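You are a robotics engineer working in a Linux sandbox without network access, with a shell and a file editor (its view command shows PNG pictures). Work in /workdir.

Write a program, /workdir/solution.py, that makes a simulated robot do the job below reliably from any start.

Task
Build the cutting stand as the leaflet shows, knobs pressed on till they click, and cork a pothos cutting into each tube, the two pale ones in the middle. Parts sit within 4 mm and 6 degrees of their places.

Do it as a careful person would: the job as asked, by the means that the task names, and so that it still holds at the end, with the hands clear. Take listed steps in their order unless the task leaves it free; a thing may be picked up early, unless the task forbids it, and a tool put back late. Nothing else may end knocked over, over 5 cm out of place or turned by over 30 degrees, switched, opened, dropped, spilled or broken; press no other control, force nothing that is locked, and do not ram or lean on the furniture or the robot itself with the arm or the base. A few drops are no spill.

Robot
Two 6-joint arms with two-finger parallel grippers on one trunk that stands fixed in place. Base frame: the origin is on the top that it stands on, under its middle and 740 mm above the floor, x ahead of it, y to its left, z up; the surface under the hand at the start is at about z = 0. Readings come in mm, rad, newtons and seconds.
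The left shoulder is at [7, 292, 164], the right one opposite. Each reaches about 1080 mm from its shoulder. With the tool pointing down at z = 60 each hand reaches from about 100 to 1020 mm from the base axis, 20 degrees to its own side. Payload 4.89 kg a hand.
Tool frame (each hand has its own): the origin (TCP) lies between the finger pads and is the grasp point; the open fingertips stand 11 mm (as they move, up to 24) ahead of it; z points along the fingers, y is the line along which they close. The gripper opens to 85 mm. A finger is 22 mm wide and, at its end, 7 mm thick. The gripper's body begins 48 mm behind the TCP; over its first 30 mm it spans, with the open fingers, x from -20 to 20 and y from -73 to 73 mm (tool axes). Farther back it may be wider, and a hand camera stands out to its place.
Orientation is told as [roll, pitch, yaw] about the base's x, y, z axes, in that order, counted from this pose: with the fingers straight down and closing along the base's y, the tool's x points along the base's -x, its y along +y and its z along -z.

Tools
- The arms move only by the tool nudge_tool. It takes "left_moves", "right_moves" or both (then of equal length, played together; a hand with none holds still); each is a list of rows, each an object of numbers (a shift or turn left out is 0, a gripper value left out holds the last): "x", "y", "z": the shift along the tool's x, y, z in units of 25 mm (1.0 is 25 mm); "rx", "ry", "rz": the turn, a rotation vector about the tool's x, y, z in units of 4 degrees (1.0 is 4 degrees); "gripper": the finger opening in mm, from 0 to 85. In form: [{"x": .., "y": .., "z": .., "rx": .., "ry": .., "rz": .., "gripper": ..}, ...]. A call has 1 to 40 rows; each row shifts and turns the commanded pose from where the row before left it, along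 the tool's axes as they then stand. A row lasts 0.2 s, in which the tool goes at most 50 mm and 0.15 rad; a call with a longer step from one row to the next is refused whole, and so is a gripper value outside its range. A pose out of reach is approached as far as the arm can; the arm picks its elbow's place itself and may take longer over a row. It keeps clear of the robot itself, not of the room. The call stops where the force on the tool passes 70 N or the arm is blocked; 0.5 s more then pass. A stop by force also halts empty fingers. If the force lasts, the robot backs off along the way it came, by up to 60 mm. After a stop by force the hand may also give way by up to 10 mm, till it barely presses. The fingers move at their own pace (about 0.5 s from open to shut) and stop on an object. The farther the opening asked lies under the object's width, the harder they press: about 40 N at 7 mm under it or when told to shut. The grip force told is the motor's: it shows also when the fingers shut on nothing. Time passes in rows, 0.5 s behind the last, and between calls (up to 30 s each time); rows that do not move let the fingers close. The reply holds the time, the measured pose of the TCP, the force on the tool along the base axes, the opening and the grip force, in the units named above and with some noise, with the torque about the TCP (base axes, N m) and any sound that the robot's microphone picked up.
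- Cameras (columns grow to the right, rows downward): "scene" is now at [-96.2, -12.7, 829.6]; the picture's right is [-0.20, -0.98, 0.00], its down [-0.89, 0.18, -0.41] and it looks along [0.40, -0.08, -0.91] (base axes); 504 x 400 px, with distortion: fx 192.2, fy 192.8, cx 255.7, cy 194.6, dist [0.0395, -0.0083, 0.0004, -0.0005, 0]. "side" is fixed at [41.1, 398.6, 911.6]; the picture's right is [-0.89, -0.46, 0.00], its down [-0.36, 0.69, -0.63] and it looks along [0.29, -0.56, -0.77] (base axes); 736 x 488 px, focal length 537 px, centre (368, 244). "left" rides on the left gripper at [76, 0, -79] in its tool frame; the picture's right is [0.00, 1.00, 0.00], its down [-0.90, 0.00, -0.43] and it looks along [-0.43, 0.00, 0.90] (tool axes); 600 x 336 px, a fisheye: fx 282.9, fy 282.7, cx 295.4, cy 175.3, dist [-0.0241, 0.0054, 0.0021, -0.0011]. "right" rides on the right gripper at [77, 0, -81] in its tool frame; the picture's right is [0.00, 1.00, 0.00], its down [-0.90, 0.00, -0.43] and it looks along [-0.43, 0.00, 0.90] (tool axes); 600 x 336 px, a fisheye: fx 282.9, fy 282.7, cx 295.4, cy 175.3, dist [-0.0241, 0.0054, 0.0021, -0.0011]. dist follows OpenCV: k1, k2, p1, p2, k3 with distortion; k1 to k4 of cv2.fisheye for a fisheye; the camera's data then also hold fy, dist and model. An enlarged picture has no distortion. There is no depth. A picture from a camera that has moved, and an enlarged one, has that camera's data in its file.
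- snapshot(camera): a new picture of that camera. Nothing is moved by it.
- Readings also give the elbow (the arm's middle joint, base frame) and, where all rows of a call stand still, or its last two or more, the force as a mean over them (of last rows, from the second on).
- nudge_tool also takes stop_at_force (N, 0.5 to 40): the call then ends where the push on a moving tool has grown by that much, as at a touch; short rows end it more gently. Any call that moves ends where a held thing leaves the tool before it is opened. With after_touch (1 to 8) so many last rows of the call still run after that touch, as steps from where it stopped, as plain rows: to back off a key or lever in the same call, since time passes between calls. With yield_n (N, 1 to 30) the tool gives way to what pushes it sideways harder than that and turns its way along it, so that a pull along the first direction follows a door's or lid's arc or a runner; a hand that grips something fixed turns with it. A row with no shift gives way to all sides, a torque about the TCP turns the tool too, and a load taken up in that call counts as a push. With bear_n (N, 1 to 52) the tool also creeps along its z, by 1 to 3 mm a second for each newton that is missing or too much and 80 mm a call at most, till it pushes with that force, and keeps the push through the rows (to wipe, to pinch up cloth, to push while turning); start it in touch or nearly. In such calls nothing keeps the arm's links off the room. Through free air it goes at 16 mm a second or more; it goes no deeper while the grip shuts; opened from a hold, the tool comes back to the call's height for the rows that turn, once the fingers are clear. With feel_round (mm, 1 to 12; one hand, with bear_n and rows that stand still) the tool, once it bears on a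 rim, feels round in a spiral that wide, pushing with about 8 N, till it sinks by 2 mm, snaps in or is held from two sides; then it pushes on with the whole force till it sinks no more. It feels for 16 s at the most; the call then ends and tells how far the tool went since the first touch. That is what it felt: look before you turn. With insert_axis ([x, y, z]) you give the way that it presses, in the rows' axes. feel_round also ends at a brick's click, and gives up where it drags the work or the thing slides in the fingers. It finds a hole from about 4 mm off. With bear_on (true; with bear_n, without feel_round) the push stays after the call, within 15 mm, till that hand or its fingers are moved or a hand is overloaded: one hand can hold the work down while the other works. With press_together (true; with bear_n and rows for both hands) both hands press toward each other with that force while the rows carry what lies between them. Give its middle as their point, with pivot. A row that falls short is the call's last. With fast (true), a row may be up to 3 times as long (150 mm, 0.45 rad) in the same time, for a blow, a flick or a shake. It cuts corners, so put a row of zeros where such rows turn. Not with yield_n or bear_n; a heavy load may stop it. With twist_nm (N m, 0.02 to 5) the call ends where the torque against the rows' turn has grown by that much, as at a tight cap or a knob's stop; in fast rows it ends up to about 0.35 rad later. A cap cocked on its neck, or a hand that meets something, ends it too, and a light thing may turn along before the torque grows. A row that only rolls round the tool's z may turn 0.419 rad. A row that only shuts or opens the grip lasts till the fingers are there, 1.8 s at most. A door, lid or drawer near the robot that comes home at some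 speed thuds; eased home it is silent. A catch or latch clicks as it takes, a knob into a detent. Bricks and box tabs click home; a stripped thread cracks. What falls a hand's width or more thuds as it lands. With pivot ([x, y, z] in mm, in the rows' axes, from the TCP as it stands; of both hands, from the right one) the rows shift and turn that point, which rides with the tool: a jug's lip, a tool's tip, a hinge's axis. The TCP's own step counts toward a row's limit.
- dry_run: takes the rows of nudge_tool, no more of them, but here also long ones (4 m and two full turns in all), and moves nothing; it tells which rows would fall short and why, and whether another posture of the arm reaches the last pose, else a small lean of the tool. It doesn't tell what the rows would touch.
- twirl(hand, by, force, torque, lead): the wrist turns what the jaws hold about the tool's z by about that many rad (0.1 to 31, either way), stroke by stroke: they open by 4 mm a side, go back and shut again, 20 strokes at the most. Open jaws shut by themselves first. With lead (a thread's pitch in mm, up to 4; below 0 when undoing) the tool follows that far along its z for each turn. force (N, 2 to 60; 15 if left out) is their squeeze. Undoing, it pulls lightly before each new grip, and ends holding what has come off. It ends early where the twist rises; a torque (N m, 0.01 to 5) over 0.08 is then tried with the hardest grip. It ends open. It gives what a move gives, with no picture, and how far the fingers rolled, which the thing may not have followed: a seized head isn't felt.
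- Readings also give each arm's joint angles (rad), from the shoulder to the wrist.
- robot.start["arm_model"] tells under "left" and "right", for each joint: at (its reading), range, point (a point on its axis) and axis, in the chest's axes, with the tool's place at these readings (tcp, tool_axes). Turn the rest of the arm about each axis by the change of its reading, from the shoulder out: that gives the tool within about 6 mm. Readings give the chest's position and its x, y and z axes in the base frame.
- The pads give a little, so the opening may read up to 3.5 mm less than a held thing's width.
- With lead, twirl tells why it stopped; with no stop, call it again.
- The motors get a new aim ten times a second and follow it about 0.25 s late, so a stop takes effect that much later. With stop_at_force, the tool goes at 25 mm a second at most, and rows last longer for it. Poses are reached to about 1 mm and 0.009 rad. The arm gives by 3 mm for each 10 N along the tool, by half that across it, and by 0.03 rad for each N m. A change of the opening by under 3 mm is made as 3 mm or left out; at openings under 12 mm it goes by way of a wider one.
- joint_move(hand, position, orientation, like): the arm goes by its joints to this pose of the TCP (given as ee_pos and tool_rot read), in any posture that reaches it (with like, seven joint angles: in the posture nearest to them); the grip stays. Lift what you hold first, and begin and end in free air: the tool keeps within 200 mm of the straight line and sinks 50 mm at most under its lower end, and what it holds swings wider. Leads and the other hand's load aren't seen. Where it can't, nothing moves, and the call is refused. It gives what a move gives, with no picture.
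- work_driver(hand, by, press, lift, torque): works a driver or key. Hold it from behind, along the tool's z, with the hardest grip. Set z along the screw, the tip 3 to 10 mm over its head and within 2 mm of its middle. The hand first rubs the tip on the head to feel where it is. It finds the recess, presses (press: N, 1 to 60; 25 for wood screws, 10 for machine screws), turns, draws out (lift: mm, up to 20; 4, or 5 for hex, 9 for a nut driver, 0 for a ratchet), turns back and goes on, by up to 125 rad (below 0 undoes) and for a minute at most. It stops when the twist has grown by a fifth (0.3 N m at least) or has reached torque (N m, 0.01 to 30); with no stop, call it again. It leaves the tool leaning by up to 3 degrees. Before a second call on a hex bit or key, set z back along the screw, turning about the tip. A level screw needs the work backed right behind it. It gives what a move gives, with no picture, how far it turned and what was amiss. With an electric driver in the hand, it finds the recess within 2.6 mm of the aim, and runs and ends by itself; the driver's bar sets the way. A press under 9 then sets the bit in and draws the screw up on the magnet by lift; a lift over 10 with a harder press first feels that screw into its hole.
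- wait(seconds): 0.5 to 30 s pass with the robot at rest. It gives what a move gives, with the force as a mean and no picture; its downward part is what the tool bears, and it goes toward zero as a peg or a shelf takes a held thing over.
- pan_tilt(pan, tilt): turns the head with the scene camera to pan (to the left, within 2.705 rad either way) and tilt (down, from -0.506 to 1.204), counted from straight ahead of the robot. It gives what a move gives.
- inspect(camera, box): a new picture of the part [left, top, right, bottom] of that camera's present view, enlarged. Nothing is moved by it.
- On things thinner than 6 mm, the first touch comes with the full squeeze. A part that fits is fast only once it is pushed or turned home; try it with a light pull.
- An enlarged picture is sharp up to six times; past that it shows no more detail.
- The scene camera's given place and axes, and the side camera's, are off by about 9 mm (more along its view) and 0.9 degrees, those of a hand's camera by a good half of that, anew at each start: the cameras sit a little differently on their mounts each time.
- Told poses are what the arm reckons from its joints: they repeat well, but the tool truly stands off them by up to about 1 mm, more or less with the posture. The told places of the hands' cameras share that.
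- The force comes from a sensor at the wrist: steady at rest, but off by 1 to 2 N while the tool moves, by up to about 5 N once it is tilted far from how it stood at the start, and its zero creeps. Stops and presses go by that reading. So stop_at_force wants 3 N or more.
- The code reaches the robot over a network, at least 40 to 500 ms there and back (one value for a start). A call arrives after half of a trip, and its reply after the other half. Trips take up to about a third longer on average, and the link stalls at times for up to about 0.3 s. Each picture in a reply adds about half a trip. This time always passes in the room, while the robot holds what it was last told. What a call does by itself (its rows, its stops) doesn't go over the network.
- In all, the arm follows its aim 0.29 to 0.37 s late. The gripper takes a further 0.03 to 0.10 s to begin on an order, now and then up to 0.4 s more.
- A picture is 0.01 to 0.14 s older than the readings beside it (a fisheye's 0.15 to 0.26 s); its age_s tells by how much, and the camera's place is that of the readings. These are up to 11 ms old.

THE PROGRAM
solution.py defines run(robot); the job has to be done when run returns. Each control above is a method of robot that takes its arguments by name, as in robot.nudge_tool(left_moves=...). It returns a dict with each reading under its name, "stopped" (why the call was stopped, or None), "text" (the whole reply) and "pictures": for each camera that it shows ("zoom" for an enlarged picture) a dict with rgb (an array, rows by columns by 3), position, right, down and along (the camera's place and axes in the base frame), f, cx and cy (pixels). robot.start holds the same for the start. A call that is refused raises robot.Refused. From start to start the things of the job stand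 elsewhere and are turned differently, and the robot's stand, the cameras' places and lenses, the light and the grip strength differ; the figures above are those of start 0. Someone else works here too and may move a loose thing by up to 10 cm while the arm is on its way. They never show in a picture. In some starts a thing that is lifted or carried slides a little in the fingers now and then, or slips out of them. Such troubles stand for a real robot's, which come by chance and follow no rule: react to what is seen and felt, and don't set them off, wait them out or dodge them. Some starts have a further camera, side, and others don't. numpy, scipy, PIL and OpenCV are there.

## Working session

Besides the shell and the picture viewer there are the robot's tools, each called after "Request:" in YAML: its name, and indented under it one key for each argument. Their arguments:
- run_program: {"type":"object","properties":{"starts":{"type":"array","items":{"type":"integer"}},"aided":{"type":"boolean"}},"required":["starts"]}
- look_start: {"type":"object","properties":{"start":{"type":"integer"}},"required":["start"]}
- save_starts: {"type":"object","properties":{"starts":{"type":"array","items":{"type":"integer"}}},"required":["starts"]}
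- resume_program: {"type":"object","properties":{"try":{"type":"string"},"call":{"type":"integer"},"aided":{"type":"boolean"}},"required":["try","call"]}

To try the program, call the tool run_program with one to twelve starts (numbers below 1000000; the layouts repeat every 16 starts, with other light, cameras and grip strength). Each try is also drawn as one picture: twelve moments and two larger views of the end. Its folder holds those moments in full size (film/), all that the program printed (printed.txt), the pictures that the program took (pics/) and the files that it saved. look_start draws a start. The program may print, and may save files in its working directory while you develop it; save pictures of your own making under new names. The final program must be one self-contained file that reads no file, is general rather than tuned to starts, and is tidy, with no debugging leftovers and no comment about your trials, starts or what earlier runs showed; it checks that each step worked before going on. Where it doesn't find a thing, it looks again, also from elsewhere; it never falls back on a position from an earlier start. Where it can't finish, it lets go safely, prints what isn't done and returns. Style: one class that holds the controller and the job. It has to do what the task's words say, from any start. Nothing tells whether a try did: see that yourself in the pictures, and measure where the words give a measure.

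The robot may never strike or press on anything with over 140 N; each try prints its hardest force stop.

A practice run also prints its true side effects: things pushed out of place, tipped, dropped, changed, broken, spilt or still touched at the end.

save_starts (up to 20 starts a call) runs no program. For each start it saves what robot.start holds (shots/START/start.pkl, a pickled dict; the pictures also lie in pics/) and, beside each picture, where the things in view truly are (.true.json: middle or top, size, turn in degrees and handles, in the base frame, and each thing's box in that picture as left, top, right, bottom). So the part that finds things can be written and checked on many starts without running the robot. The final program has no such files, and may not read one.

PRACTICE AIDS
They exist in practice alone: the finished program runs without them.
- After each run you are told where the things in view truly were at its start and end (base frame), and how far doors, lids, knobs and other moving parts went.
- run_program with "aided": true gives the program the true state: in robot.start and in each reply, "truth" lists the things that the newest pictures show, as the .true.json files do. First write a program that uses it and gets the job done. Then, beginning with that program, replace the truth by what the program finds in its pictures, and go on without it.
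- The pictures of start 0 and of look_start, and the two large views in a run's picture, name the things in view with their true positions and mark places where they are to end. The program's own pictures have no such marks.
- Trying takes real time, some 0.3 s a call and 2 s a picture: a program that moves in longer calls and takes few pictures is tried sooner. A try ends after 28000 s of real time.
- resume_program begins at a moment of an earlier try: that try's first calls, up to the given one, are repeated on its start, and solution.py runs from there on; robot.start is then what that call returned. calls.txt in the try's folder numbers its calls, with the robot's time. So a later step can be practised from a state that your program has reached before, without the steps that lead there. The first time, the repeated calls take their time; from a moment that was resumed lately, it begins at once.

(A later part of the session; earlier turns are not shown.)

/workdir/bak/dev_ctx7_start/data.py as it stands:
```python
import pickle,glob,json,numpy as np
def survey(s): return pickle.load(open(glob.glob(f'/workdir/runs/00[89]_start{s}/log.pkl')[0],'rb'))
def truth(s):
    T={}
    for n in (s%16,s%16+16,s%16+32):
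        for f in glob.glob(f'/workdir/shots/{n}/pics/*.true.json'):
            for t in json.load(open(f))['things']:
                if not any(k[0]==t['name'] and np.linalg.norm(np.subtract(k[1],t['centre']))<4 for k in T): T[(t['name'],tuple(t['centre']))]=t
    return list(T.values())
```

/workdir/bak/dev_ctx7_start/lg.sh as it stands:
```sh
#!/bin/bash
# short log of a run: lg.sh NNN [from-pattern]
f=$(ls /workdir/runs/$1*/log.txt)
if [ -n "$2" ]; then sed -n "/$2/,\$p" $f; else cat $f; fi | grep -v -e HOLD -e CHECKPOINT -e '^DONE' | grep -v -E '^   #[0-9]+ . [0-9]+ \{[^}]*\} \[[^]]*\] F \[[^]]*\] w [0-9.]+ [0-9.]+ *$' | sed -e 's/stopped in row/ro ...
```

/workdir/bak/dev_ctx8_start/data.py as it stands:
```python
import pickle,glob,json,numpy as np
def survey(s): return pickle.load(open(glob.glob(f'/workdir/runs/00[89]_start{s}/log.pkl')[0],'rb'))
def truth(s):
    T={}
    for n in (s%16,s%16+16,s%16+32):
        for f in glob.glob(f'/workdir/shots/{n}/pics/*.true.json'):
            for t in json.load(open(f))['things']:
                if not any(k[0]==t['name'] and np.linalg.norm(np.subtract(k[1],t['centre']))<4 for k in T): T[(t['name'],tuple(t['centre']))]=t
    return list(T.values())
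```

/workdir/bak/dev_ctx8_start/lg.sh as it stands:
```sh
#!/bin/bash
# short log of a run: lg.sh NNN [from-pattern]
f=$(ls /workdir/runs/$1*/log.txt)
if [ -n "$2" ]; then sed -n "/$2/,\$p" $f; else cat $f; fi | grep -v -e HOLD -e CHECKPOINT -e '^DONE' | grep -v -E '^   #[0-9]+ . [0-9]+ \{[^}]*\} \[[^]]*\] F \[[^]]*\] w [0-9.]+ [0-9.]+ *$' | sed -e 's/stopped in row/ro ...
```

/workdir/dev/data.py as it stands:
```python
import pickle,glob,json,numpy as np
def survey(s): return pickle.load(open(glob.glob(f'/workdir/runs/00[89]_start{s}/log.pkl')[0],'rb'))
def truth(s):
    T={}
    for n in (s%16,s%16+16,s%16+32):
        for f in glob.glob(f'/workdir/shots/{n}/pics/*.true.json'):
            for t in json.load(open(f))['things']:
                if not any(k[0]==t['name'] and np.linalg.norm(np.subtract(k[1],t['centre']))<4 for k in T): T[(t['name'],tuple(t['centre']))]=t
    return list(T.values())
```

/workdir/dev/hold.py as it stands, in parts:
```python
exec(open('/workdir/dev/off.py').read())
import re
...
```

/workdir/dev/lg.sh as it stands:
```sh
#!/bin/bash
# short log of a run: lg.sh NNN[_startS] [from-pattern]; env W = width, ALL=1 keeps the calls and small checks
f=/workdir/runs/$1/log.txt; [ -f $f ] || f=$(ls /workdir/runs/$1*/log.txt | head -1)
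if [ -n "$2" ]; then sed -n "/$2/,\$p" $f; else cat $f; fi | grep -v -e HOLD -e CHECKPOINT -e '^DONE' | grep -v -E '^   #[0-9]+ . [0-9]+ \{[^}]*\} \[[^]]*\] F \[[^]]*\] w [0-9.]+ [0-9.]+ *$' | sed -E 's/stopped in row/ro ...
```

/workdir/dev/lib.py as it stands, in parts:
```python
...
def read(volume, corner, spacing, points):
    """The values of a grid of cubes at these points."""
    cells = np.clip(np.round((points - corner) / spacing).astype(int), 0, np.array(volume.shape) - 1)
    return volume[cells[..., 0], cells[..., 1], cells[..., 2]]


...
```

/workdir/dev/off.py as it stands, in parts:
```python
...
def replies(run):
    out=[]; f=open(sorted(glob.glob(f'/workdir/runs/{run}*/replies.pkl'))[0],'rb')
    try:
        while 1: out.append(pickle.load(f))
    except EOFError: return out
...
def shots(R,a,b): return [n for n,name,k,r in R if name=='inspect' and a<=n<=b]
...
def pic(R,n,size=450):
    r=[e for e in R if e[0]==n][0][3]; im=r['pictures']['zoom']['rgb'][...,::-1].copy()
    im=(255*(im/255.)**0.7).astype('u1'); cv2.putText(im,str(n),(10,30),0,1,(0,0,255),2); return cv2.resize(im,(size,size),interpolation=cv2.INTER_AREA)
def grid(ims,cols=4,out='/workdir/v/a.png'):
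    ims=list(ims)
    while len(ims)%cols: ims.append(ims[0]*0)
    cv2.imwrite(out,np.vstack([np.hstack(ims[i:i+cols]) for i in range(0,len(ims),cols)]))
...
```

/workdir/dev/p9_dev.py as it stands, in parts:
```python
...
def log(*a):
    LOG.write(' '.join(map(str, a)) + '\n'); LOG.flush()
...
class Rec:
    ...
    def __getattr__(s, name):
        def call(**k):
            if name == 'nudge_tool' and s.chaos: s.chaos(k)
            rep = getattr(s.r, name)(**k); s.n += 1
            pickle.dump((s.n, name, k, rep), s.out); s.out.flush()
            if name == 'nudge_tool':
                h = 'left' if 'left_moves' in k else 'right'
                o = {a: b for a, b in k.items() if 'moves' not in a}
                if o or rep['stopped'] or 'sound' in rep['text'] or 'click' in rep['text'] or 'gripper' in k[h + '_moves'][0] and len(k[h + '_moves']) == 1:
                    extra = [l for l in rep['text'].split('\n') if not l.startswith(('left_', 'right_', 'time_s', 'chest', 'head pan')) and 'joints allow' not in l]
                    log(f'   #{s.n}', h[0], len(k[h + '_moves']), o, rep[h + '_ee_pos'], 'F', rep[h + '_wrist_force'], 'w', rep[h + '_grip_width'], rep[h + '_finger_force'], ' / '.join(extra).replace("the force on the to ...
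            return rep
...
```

```bash
cd /workdir; for s in 29 30; do echo == $s;  ALL=1 W=150 dev/lg.sh 034_start$s 'STEP 9' | grep -E 'see hold|left to go|seated|corked|FORCE|STEP|track|no put' | sed -E 's/\[\(0.*//' ; done; grep -h 'left to go' runs/03[2-4]*/log.txt | awk '{printf "%s ",$4}'
```

```text
== 29
STEP 9
 track rail 7 0.63 [-0.2 -0.09 0.36]
 see hold 3 0.77 [-0.3 -1.2 0.5 0.1 -0.3 -0.3] 
 #393 r 19 {'stop_at_force': 4} [363.5, 27.6, 175.8] F [6.5, 6.1, 2.8] w 24.0 1.9 row 19 (right hand): FORCE
 left to go 6.2
 corked 0.87 1.0 1.0
 seated c12 1 0.95 [ 0.5 -0.1 0.4 0. 0. 0. ]
STEP 10
 track rail 7 -1.0 [0. 0. 0.]
 see hold 3 0.83 [-0.2 -0.9 1. 0. -0.8 -0.1] 
 #422 r 19 {'stop_at_force': 4} [360.3, -38.3, 170.7] F [8.1, 6.2, 3.2] w 24.0 1.8 row 19 (right hand): FORCE
 left to go 5.4
 corked 0.59 0.94 1.0
 seated c13 1 0.82 [ 0.6 0.9 -0.7 0. 0. 0. ]
STEP 11
 track rail 7 -1.0 [0. 0. 0.]
 see hold 3 0.72 [-0.3 -0.7 1.3 0.1 -1.4 -0.5] 
 #451 r 19 {'stop_at_force': 4} [360.8, -104.6, 170.7] F [7.6, 6.3, 4.4] w 24.0 1.6 row 19 (right hand): FORCE
 left to go 4.9
 corked 0.59 0.92 1.0
 seated c15 1 0.81 [ 0.8 0.1 -1.3 0. 0. 0. ]
STEP 12
 track rail 7 0.41 [-0.49 0.07 -0.57]
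 see hold 3 0.73 [-0.3 -0.2 0.6 0. -0.6 -0.1] 
 #481 l 19 {'stop_at_force': 4} [360.3, -171.9, 177.3] F [-1.1, 0.6, -0.4] w 24.0 1.7 row 19 (left hand): FORCE
 left to go 9.1
 corked 0.26 1.0 1.0
 seated c14 1 0.69 [0.2 0.2 1.1 0. 0. 0. ]
 corked 0.68 0.79 1.0
 seated c12 3 0.78 [-1.1 1. 0.2 0. 0. 0. ]
 corked 0.63 0.67 1.0
 seated c13 3 0.7 [-0.7 1.6 -0.2 0. 0. 0. ]
 corked 0.6 0.78 1.0
 seated c15 3 0.75 [-0.6 1.1 -0.5 0. 0. 0. ]
 corked 0.57 0.94 1.0
 seated c14 3 0.81 [ 1.3 -0.4 4.2 0. 0. 0. ]
 corked 0.31 0.92 1.0
 seated c14 1 0.69 [1.3 0.3 0.7 0. 0. 0. ]
== 30
STEP 9
 track rail 7 0.59 [-0.09 0.03 0.27]
 see hold 3 0.84 [ 0.6 1. -1.2 0. 1.3 -0. ] 
 left to go 4.9
 corked 0.62 1.0 1.0
 seated c15 1 0.86 [-0.2 1. 0.4 0. 0. 0. ]
STEP 10
 track rail 7 0.74 [-0.16 -0.03 -0.11]
 see hold 3 0.51 [ 0.3 -0. 0.7 -0.1 -0. -0.3] 
 left to go 2.0
 corked 0.76 0.92 1.0
 seated c14 1 0.87 [3. 0. 4.2 0. 0. 0. ]
 corked 0.48 0.94 1.0
 seated c14 3 0.77 [3. 0. 2.6 0. 0. 0. ]
 corked 0.38 0.94 1.0
 corked 0.46 0.9 1.0
 seated c14 1 0.75 [-0.2 -0.1 -0. 0. 0. 0. ]
STEP 11
 track rail 7 0.61 [-0.27 -0.04 0.29]
 see hold 3 0.85 [ 0.2 -0.4 -0.5 0.3 1.6 -0.7] 
 left to go 3.3
 corked 0.61 1.0 1.0
 seated c13 1 0.85 [0.3 0.4 0.7 0. 0. 0. ]
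STEP 12
 track rail 7 0.79 [-0.08 -0. -0.33]
 see hold 1 0.25 [-0. 0.2 0. -0. -0. 0.1] 
 track rail 7 0.7 [-0.1 -0.02 0.05]
 see hold 2 0.5 [-0.1 0.5 0.3 0. -0.1 -0. ] 
 left to go 4.0
 corked 0.52 1.0 1.0
 seated c12 1 0.81 [-0.5 0.2 -0.3 0. 0. 0. ]
 corked 0.58 0.69 1.0
 seated c15 3 0.7 [ 0.8 1.1 -0.7 0. 0. 0. ]
 corked 0.58 0.92 1.0
 seated c14 3 0.8 [-1.5 0.5 6.3 0. 0. 0. ]
 corked 0.71 0.84 1.0
 seated c13 3 0.82 [ 0.8 1.2 -0.2 0. 0. 0. ]
 corked 0.64 0.87 1.0
 seated c12 3 0.81 [ 0.2 0.1 -0.1 0. 0. 0. ]
 corked 0.59 0.92 1.0
 seated c14 1 0.81 [-4.1 -0.4 3. 0. 0. 0. ]
 corked 0.38 0.97 1.0
 seated c14 3 0.74 [-3.2 -0.2 4.2 0. 0. 0. ]
 corked 0.36 1.0 1.0
 corked 0.46 1.0 1.0
 seated c14 1 0.79 [-1.1 0. 2. 0. 0. 0. ]
-0.7 17.2 1.0 0.1 -1.0 1.4 -0.5 -0.1 -0.1 -0.5 6.0 4.6 5.6 3.8 -0.0 -0.1 -8.1 -7.7 -9.1 -7.9 -6.5 -7.6 -0.3 1.1 1.4 -0.1 -1.1 -0.4 -0.1 6.5 4.3 0.7 17.3 1.3 -0.1 1.1 4.4 -0.1 -0.3 0.0 -0.2 4.1 4.8 7.1 -2.3 6.3 17.3 1.0 16.7 0.5 0.0 1.3 1.3 -0.1 -0.3 -0.6 -0.1 4.3 -1.9 -1.8 4.6 16.0 -0.2 18.2 16.0 0.1 -0.2 1.3 1.6 -0.3 0.1 -0.5 0.8 -0.2 -0.1 1.5 1.0 -0.6 -0.6 -0.9 -0.3 5.3 5.2 -1.0 -1.1 16.7 0.8 16.8 0.7 4.3 0.7 1.2 1.2 -0.2 1.6 -0.4 -0.5 3.9 5.0 2.3 -0.3 16.3 0.3 -0.1 -0.1 1.1 2.8 -0.0 8.7 -1.0 -0.3 4.3 2.4 4.5 5.5 2.2 3.9 0.4 0.1 1.2 -0.3 -0.8 -1.0 -0.7 -0.3 5.7 5.0 3.2 3.9 15.9 0.0 17.2 0.7 0.0 0.8 0.4 -0.3 -0.4 -0.1 -0.2 6.2 5.4 4.9 9.1 0.7 16.5 0.3 -0.3 0.1 0.8 -1.1 -0.6 -1.3 -0.4 4.9 2.0 3.3 4.0 
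```

```bash
cd /workdir; cat > /tmp/t.py <<'E'
exec(open('/workdir/dev/off.py').read())
ims=[]
for run,word,y,a,b in (('034_start29','dark',-169,478,486),('034_start30','pale',138,385,420)):
    R=replies(run)
    L=open(f'/workdir/runs/{run}/log.txt').read().split('\n')
    if run.endswith('30'):
        i=[k for k,l in enumerate(L) if l.startswith('STEP 10')][0]; print('\n'.join(l[:170] for l in L[i:i+32] if '#' in l or 'HOLD ' in l))
        n=[int(l.split()[3]) for l in L[i:] if l.startswith('  HOLD cutting')][0]; a,b=n-1,n+13
    for e in R:
        if a<=e[0]<=b:
            t=[(t['centre'],t['tilt']) for t in e[3].get('truth',[]) if (word in t['name'] or 'glass' in t['name']) and abs(t['centre'][1]-y)<20 and t['centre'][2]>70]
            h='left' if 'left_moves' in e[2] else 'right'
            print(e[0],e[1][:4],h[0],e[3].get(h+'_ee_pos'),e[3].get(h+'_wrist_force'),t)
    ims+=[pic(R,n,500) for n in shots(R,a,b+10)[-5:][:4]] if run.endswith('29') else [pic(R,n,500) for n in shots(R,a+7,b+10)[:4]]
grid(ims,4)
E
python3 /tmp/t.py
```

```text
478 insp r None None [([369.0, -169.0, 83.0], 0), ([373.0, -169.0, 263.0], 1)]
479 nudg r [209.2, -232.5, 578.8] [0.4, 0.8, 0.3] [([369.0, -169.0, 83.0], 0), ([373.0, -169.0, 263.0], 1)]
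480 nudg l [360.0, -171.7, 261.1] [-0.7, 0.6, -0.9] [([369.0, -169.0, 83.0], 0), ([373.0, -169.0, 253.0], 1)]
481 nudg l [360.3, -171.9, 177.3] [-1.1, 0.6, -0.4] [([369.0, -169.0, 83.0], 0), ([373.0, -169.0, 174.0], 2)]
482 nudg l [360.4, -171.9, 177.5] [-1.0, 0.5, -0.2] [([369.0, -169.0, 83.0], 0), ([372.0, -169.0, 172.0], 2)]
483 nudg l [317.6, -181.7, 201.9] [-0.7, 1.0, -1.6] [([369.0, -169.0, 83.0], 0), ([372.0, -169.0, 172.0], 2)]
484 insp r None None [([369.0, -169.0, 83.0], 0), ([372.0, -169.0, 172.0], 2)]
485 nudg l [374.5, -35.0, 316.7] [-0.8, 0.1, -2.0] [([369.0, -169.0, 83.0], 0), ([372.0, -169.0, 172.0], 2)]
486 insp r None None [([369.0, -169.0, 83.0], 0), ([372.0, -169.0, 172.0], 2)]
   #309 l 1 {} [297.1, 397.0, 577.5] F [1.3, -1.2, 1.1] w 49.3 0.1 hardest press of base, trunk or arm so far: 62 N / stops so far: 6
   #325 l 1 {} [296.7, 394.7, 579.7] F [0.7, -0.3, -0.1] w 3.1 0.0 hardest press of base, trunk or arm so far: 62 N / stops so far: 6
   #328 l 11 {'stop_at_force': 5} [318.8, -286.6, 28.6] F [0.5, -1.8, 0.6] w 3.1 0.1 hardest press of base, trunk or arm so far: 62 N / stops so far: 6
   #329 l 23 {'stop_at_force': 4} [276.6, -368.3, 28.0] F [0.1, -1.6, 0.2] w 3.1 0.0 hardest press of base, trunk or arm so far: 62 N / stops so far: 6
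   #330 l 1 {} [276.8, -368.3, 27.8] F [0.2, -1.7, 0.4] w 3.1 0.1 hardest press of base, trunk or arm so far: 62 N / stops so far: 6
   #346 l 1 {} [261.1, -384.7, 101.8] F [0.2, -1.2, -0.7] w 49.3 0.1 hardest press of base, trunk or arm so far: 62 N / stops so far: 6
   #349 l 10 {'stop_at_force': 5} [242.6, -370.1, 25.9] F [0.6, -1.3, 1.2] w 49.3 0.1 hardest press of base, trunk or arm so far: 62 N / stops so far: 6
   #350 l 1 {} [242.5, -370.1, 25.8] F [0.6, -1.1, 1.1] w 33.2 0.0 hardest press of base, trunk or arm so far: 62 N / stops so far: 6
   #351 l 1 {} [242.5, -370.1, 25.8] F [0.5, -1.3, 1.1] w 30.4 0.0 hardest press of base, trunk or arm so far: 62 N / stops so far: 6
   #352 l 1 {} [242.6, -370.1, 25.7] F [0.6, -1.1, 1.1] w 27.3 0.0 hardest press of base, trunk or arm so far: 62 N / stops so far: 6
   #353 l 1 {} [242.5, -370.1, 25.9] F [0.5, -0.9, 1.6] w 24.8 2.9 hardest press of base, trunk or arm so far: 62 N / stops so far: 6
   #358 l 10 {'stop_at_force': 4} [441.0, -319.1, 29.5] F [0.8, -1.1, 0.1] w 24.5 1.8 hardest press of base, trunk or arm so far: 62 N / stops so far: 6
   #359 l 1 {} [440.9, -319.1, 29.4] F [1.0, -1.1, 0.0] w 48.7 0.1 hardest press of base, trunk or arm so far: 62 N / stops so far: 6
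378 nudg l [284.2, 135.8, 271.5] [0.4, 1.1, -0.8] [([303.0, 136.0, 83.0], 0), ([307.0, 140.0, 256.0], 1)]
379 insp r None None [([303.0, 136.0, 83.0], 0), ([307.0, 140.0, 256.0], 1)]
380 nudg r [327.2, -7.7, 301.9] [0.2, -1.1, 1.4] [([303.0, 136.0, 83.0], 0), ([307.0, 140.0, 256.0], 1)]
381 insp r None None [([303.0, 136.0, 83.0], 0), ([307.0, 140.0, 256.0], 1)]
382 nudg r [389.1, 21.0, 307.0] [-0.7, -0.6, 0.4] [([303.0, 136.0, 83.0], 0), ([307.0, 140.0, 256.0], 1)]
383 insp r None None [([303.0, 136.0, 83.0], 0), ([307.0, 140.0, 256.0], 1)]
384 nudg r [208.3, -234.2, 578.4] [0.0, 0.4, -0.5] [([303.0, 136.0, 83.0], 0), ([307.0, 140.0, 256.0], 1)]
385 nudg l [283.4, 135.3, 261.3] [0.7, 1.4, -0.2] [([303.0, 136.0, 83.0], 0), ([306.0, 140.0, 246.0], 1)]
386 nudg l [282.4, 136.0, 171.9] [0.2, 1.3, -1.6] [([303.0, 136.0, 83.0], 0), ([305.0, 140.0, 169.0], 3)]
387 nudg l [282.4, 136.0, 171.9] [0.0, 1.3, -1.4] [([303.0, 136.0, 83.0], 0), ([306.0, 140.0, 166.0], 4)]
388 nudg l [236.1, 136.2, 190.3] [0.8, 0.7, -1.7] [([303.0, 136.0, 83.0], 0), ([306.0, 140.0, 166.0], 4)]
389 insp r None None [([303.0, 136.0, 83.0], 0), ([306.0, 140.0, 166.0], 4)]
390 nudg l [367.4, 261.2, 207.2] [1.3, -0.3, 2.4] [([303.0, 136.0, 83.0], 0), ([306.0, 140.0, 166.0], 4)]
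391 insp r None None [([303.0, 136.0, 83.0], 0), ([306.0, 140.0, 166.0], 4)]
392 nudg l [393.2, -80.0, 214.3] [0.6, -1.7, -3.5] [([303.0, 136.0, 83.0], 0), ([306.0, 140.0, 166.0], 4)]
```

View /workdir/v/a.png

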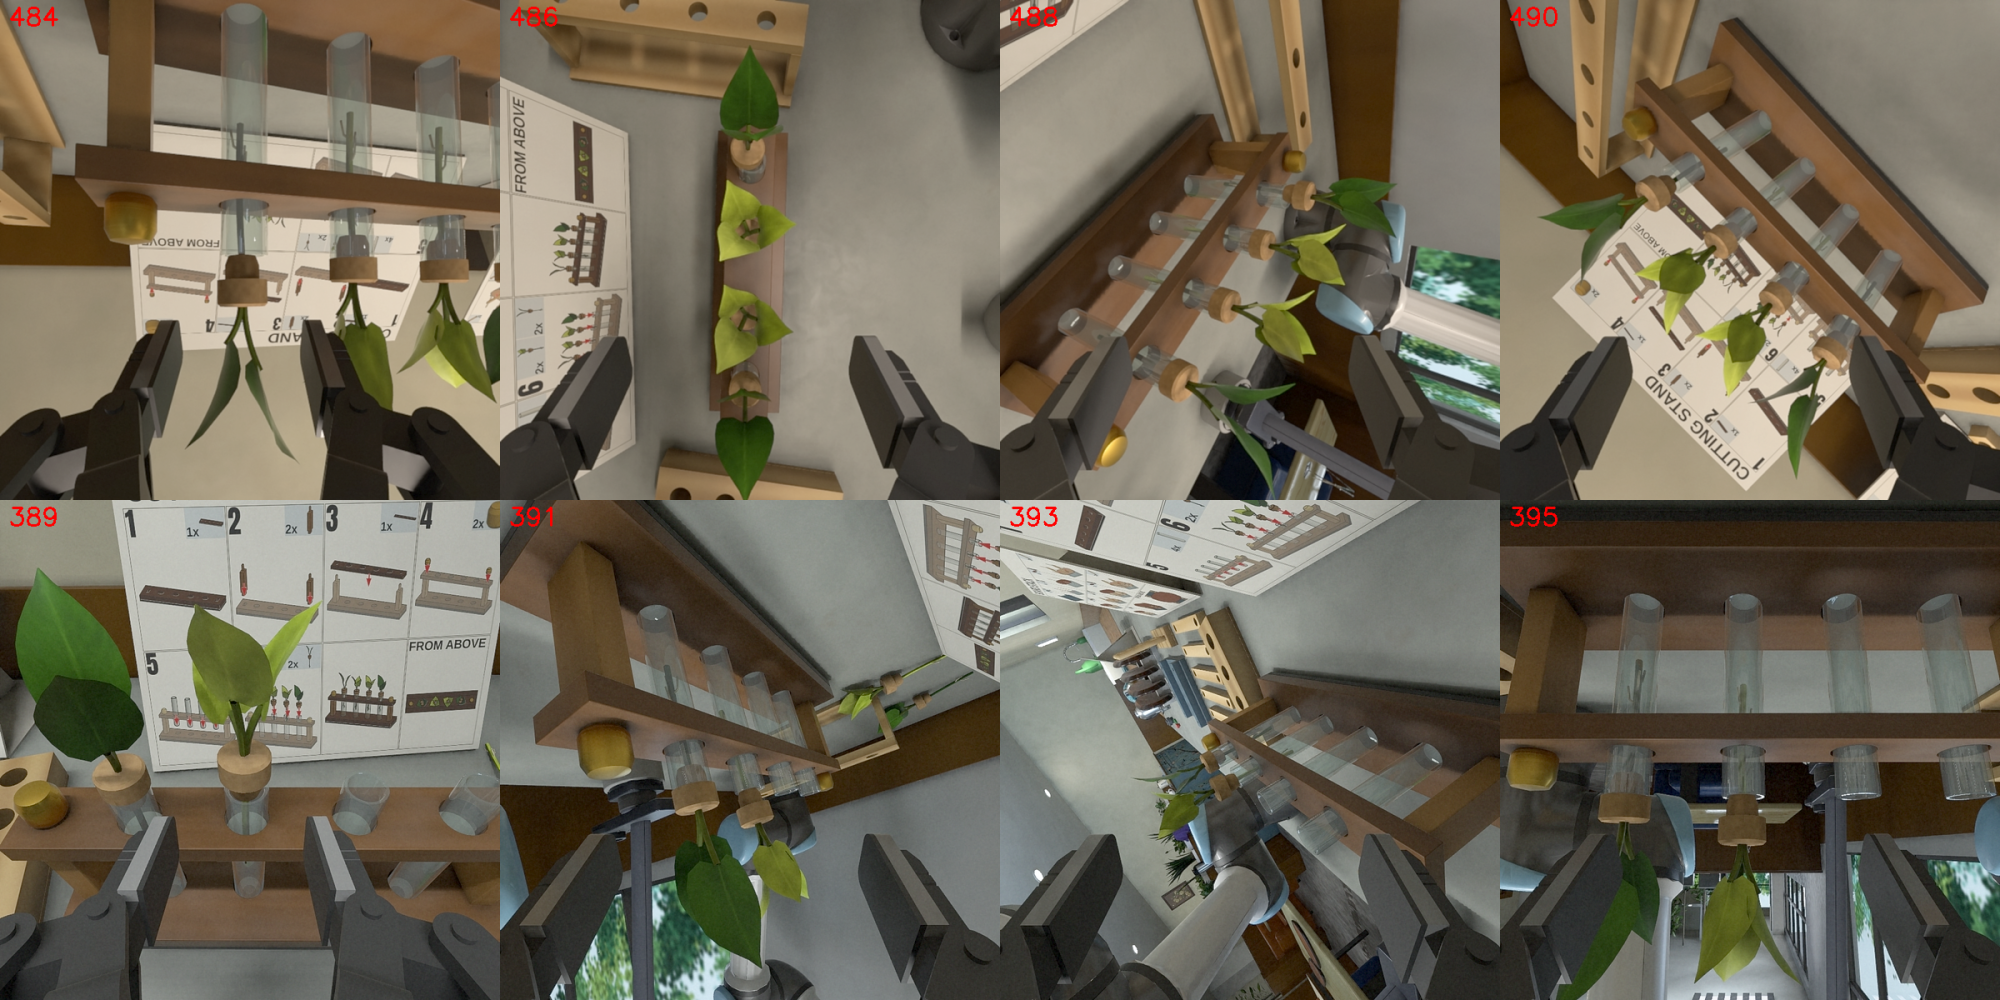

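```bash
cd /workdir && wc -l dev/p*.py
```

```text
   341 dev/p1_geom.py
   350 dev/p2_vision.py
   191 dev/p3_parts.py
   288 dev/p4_find.py
   185 dev/p5_motion.py
   303 dev/p6_look.py
   618 dev/p7_job.py
     4 dev/p8_run.py
    77 dev/p9_dev.py
     6 dev/pics.py
    14 dev/prep.py
  2377 total
```

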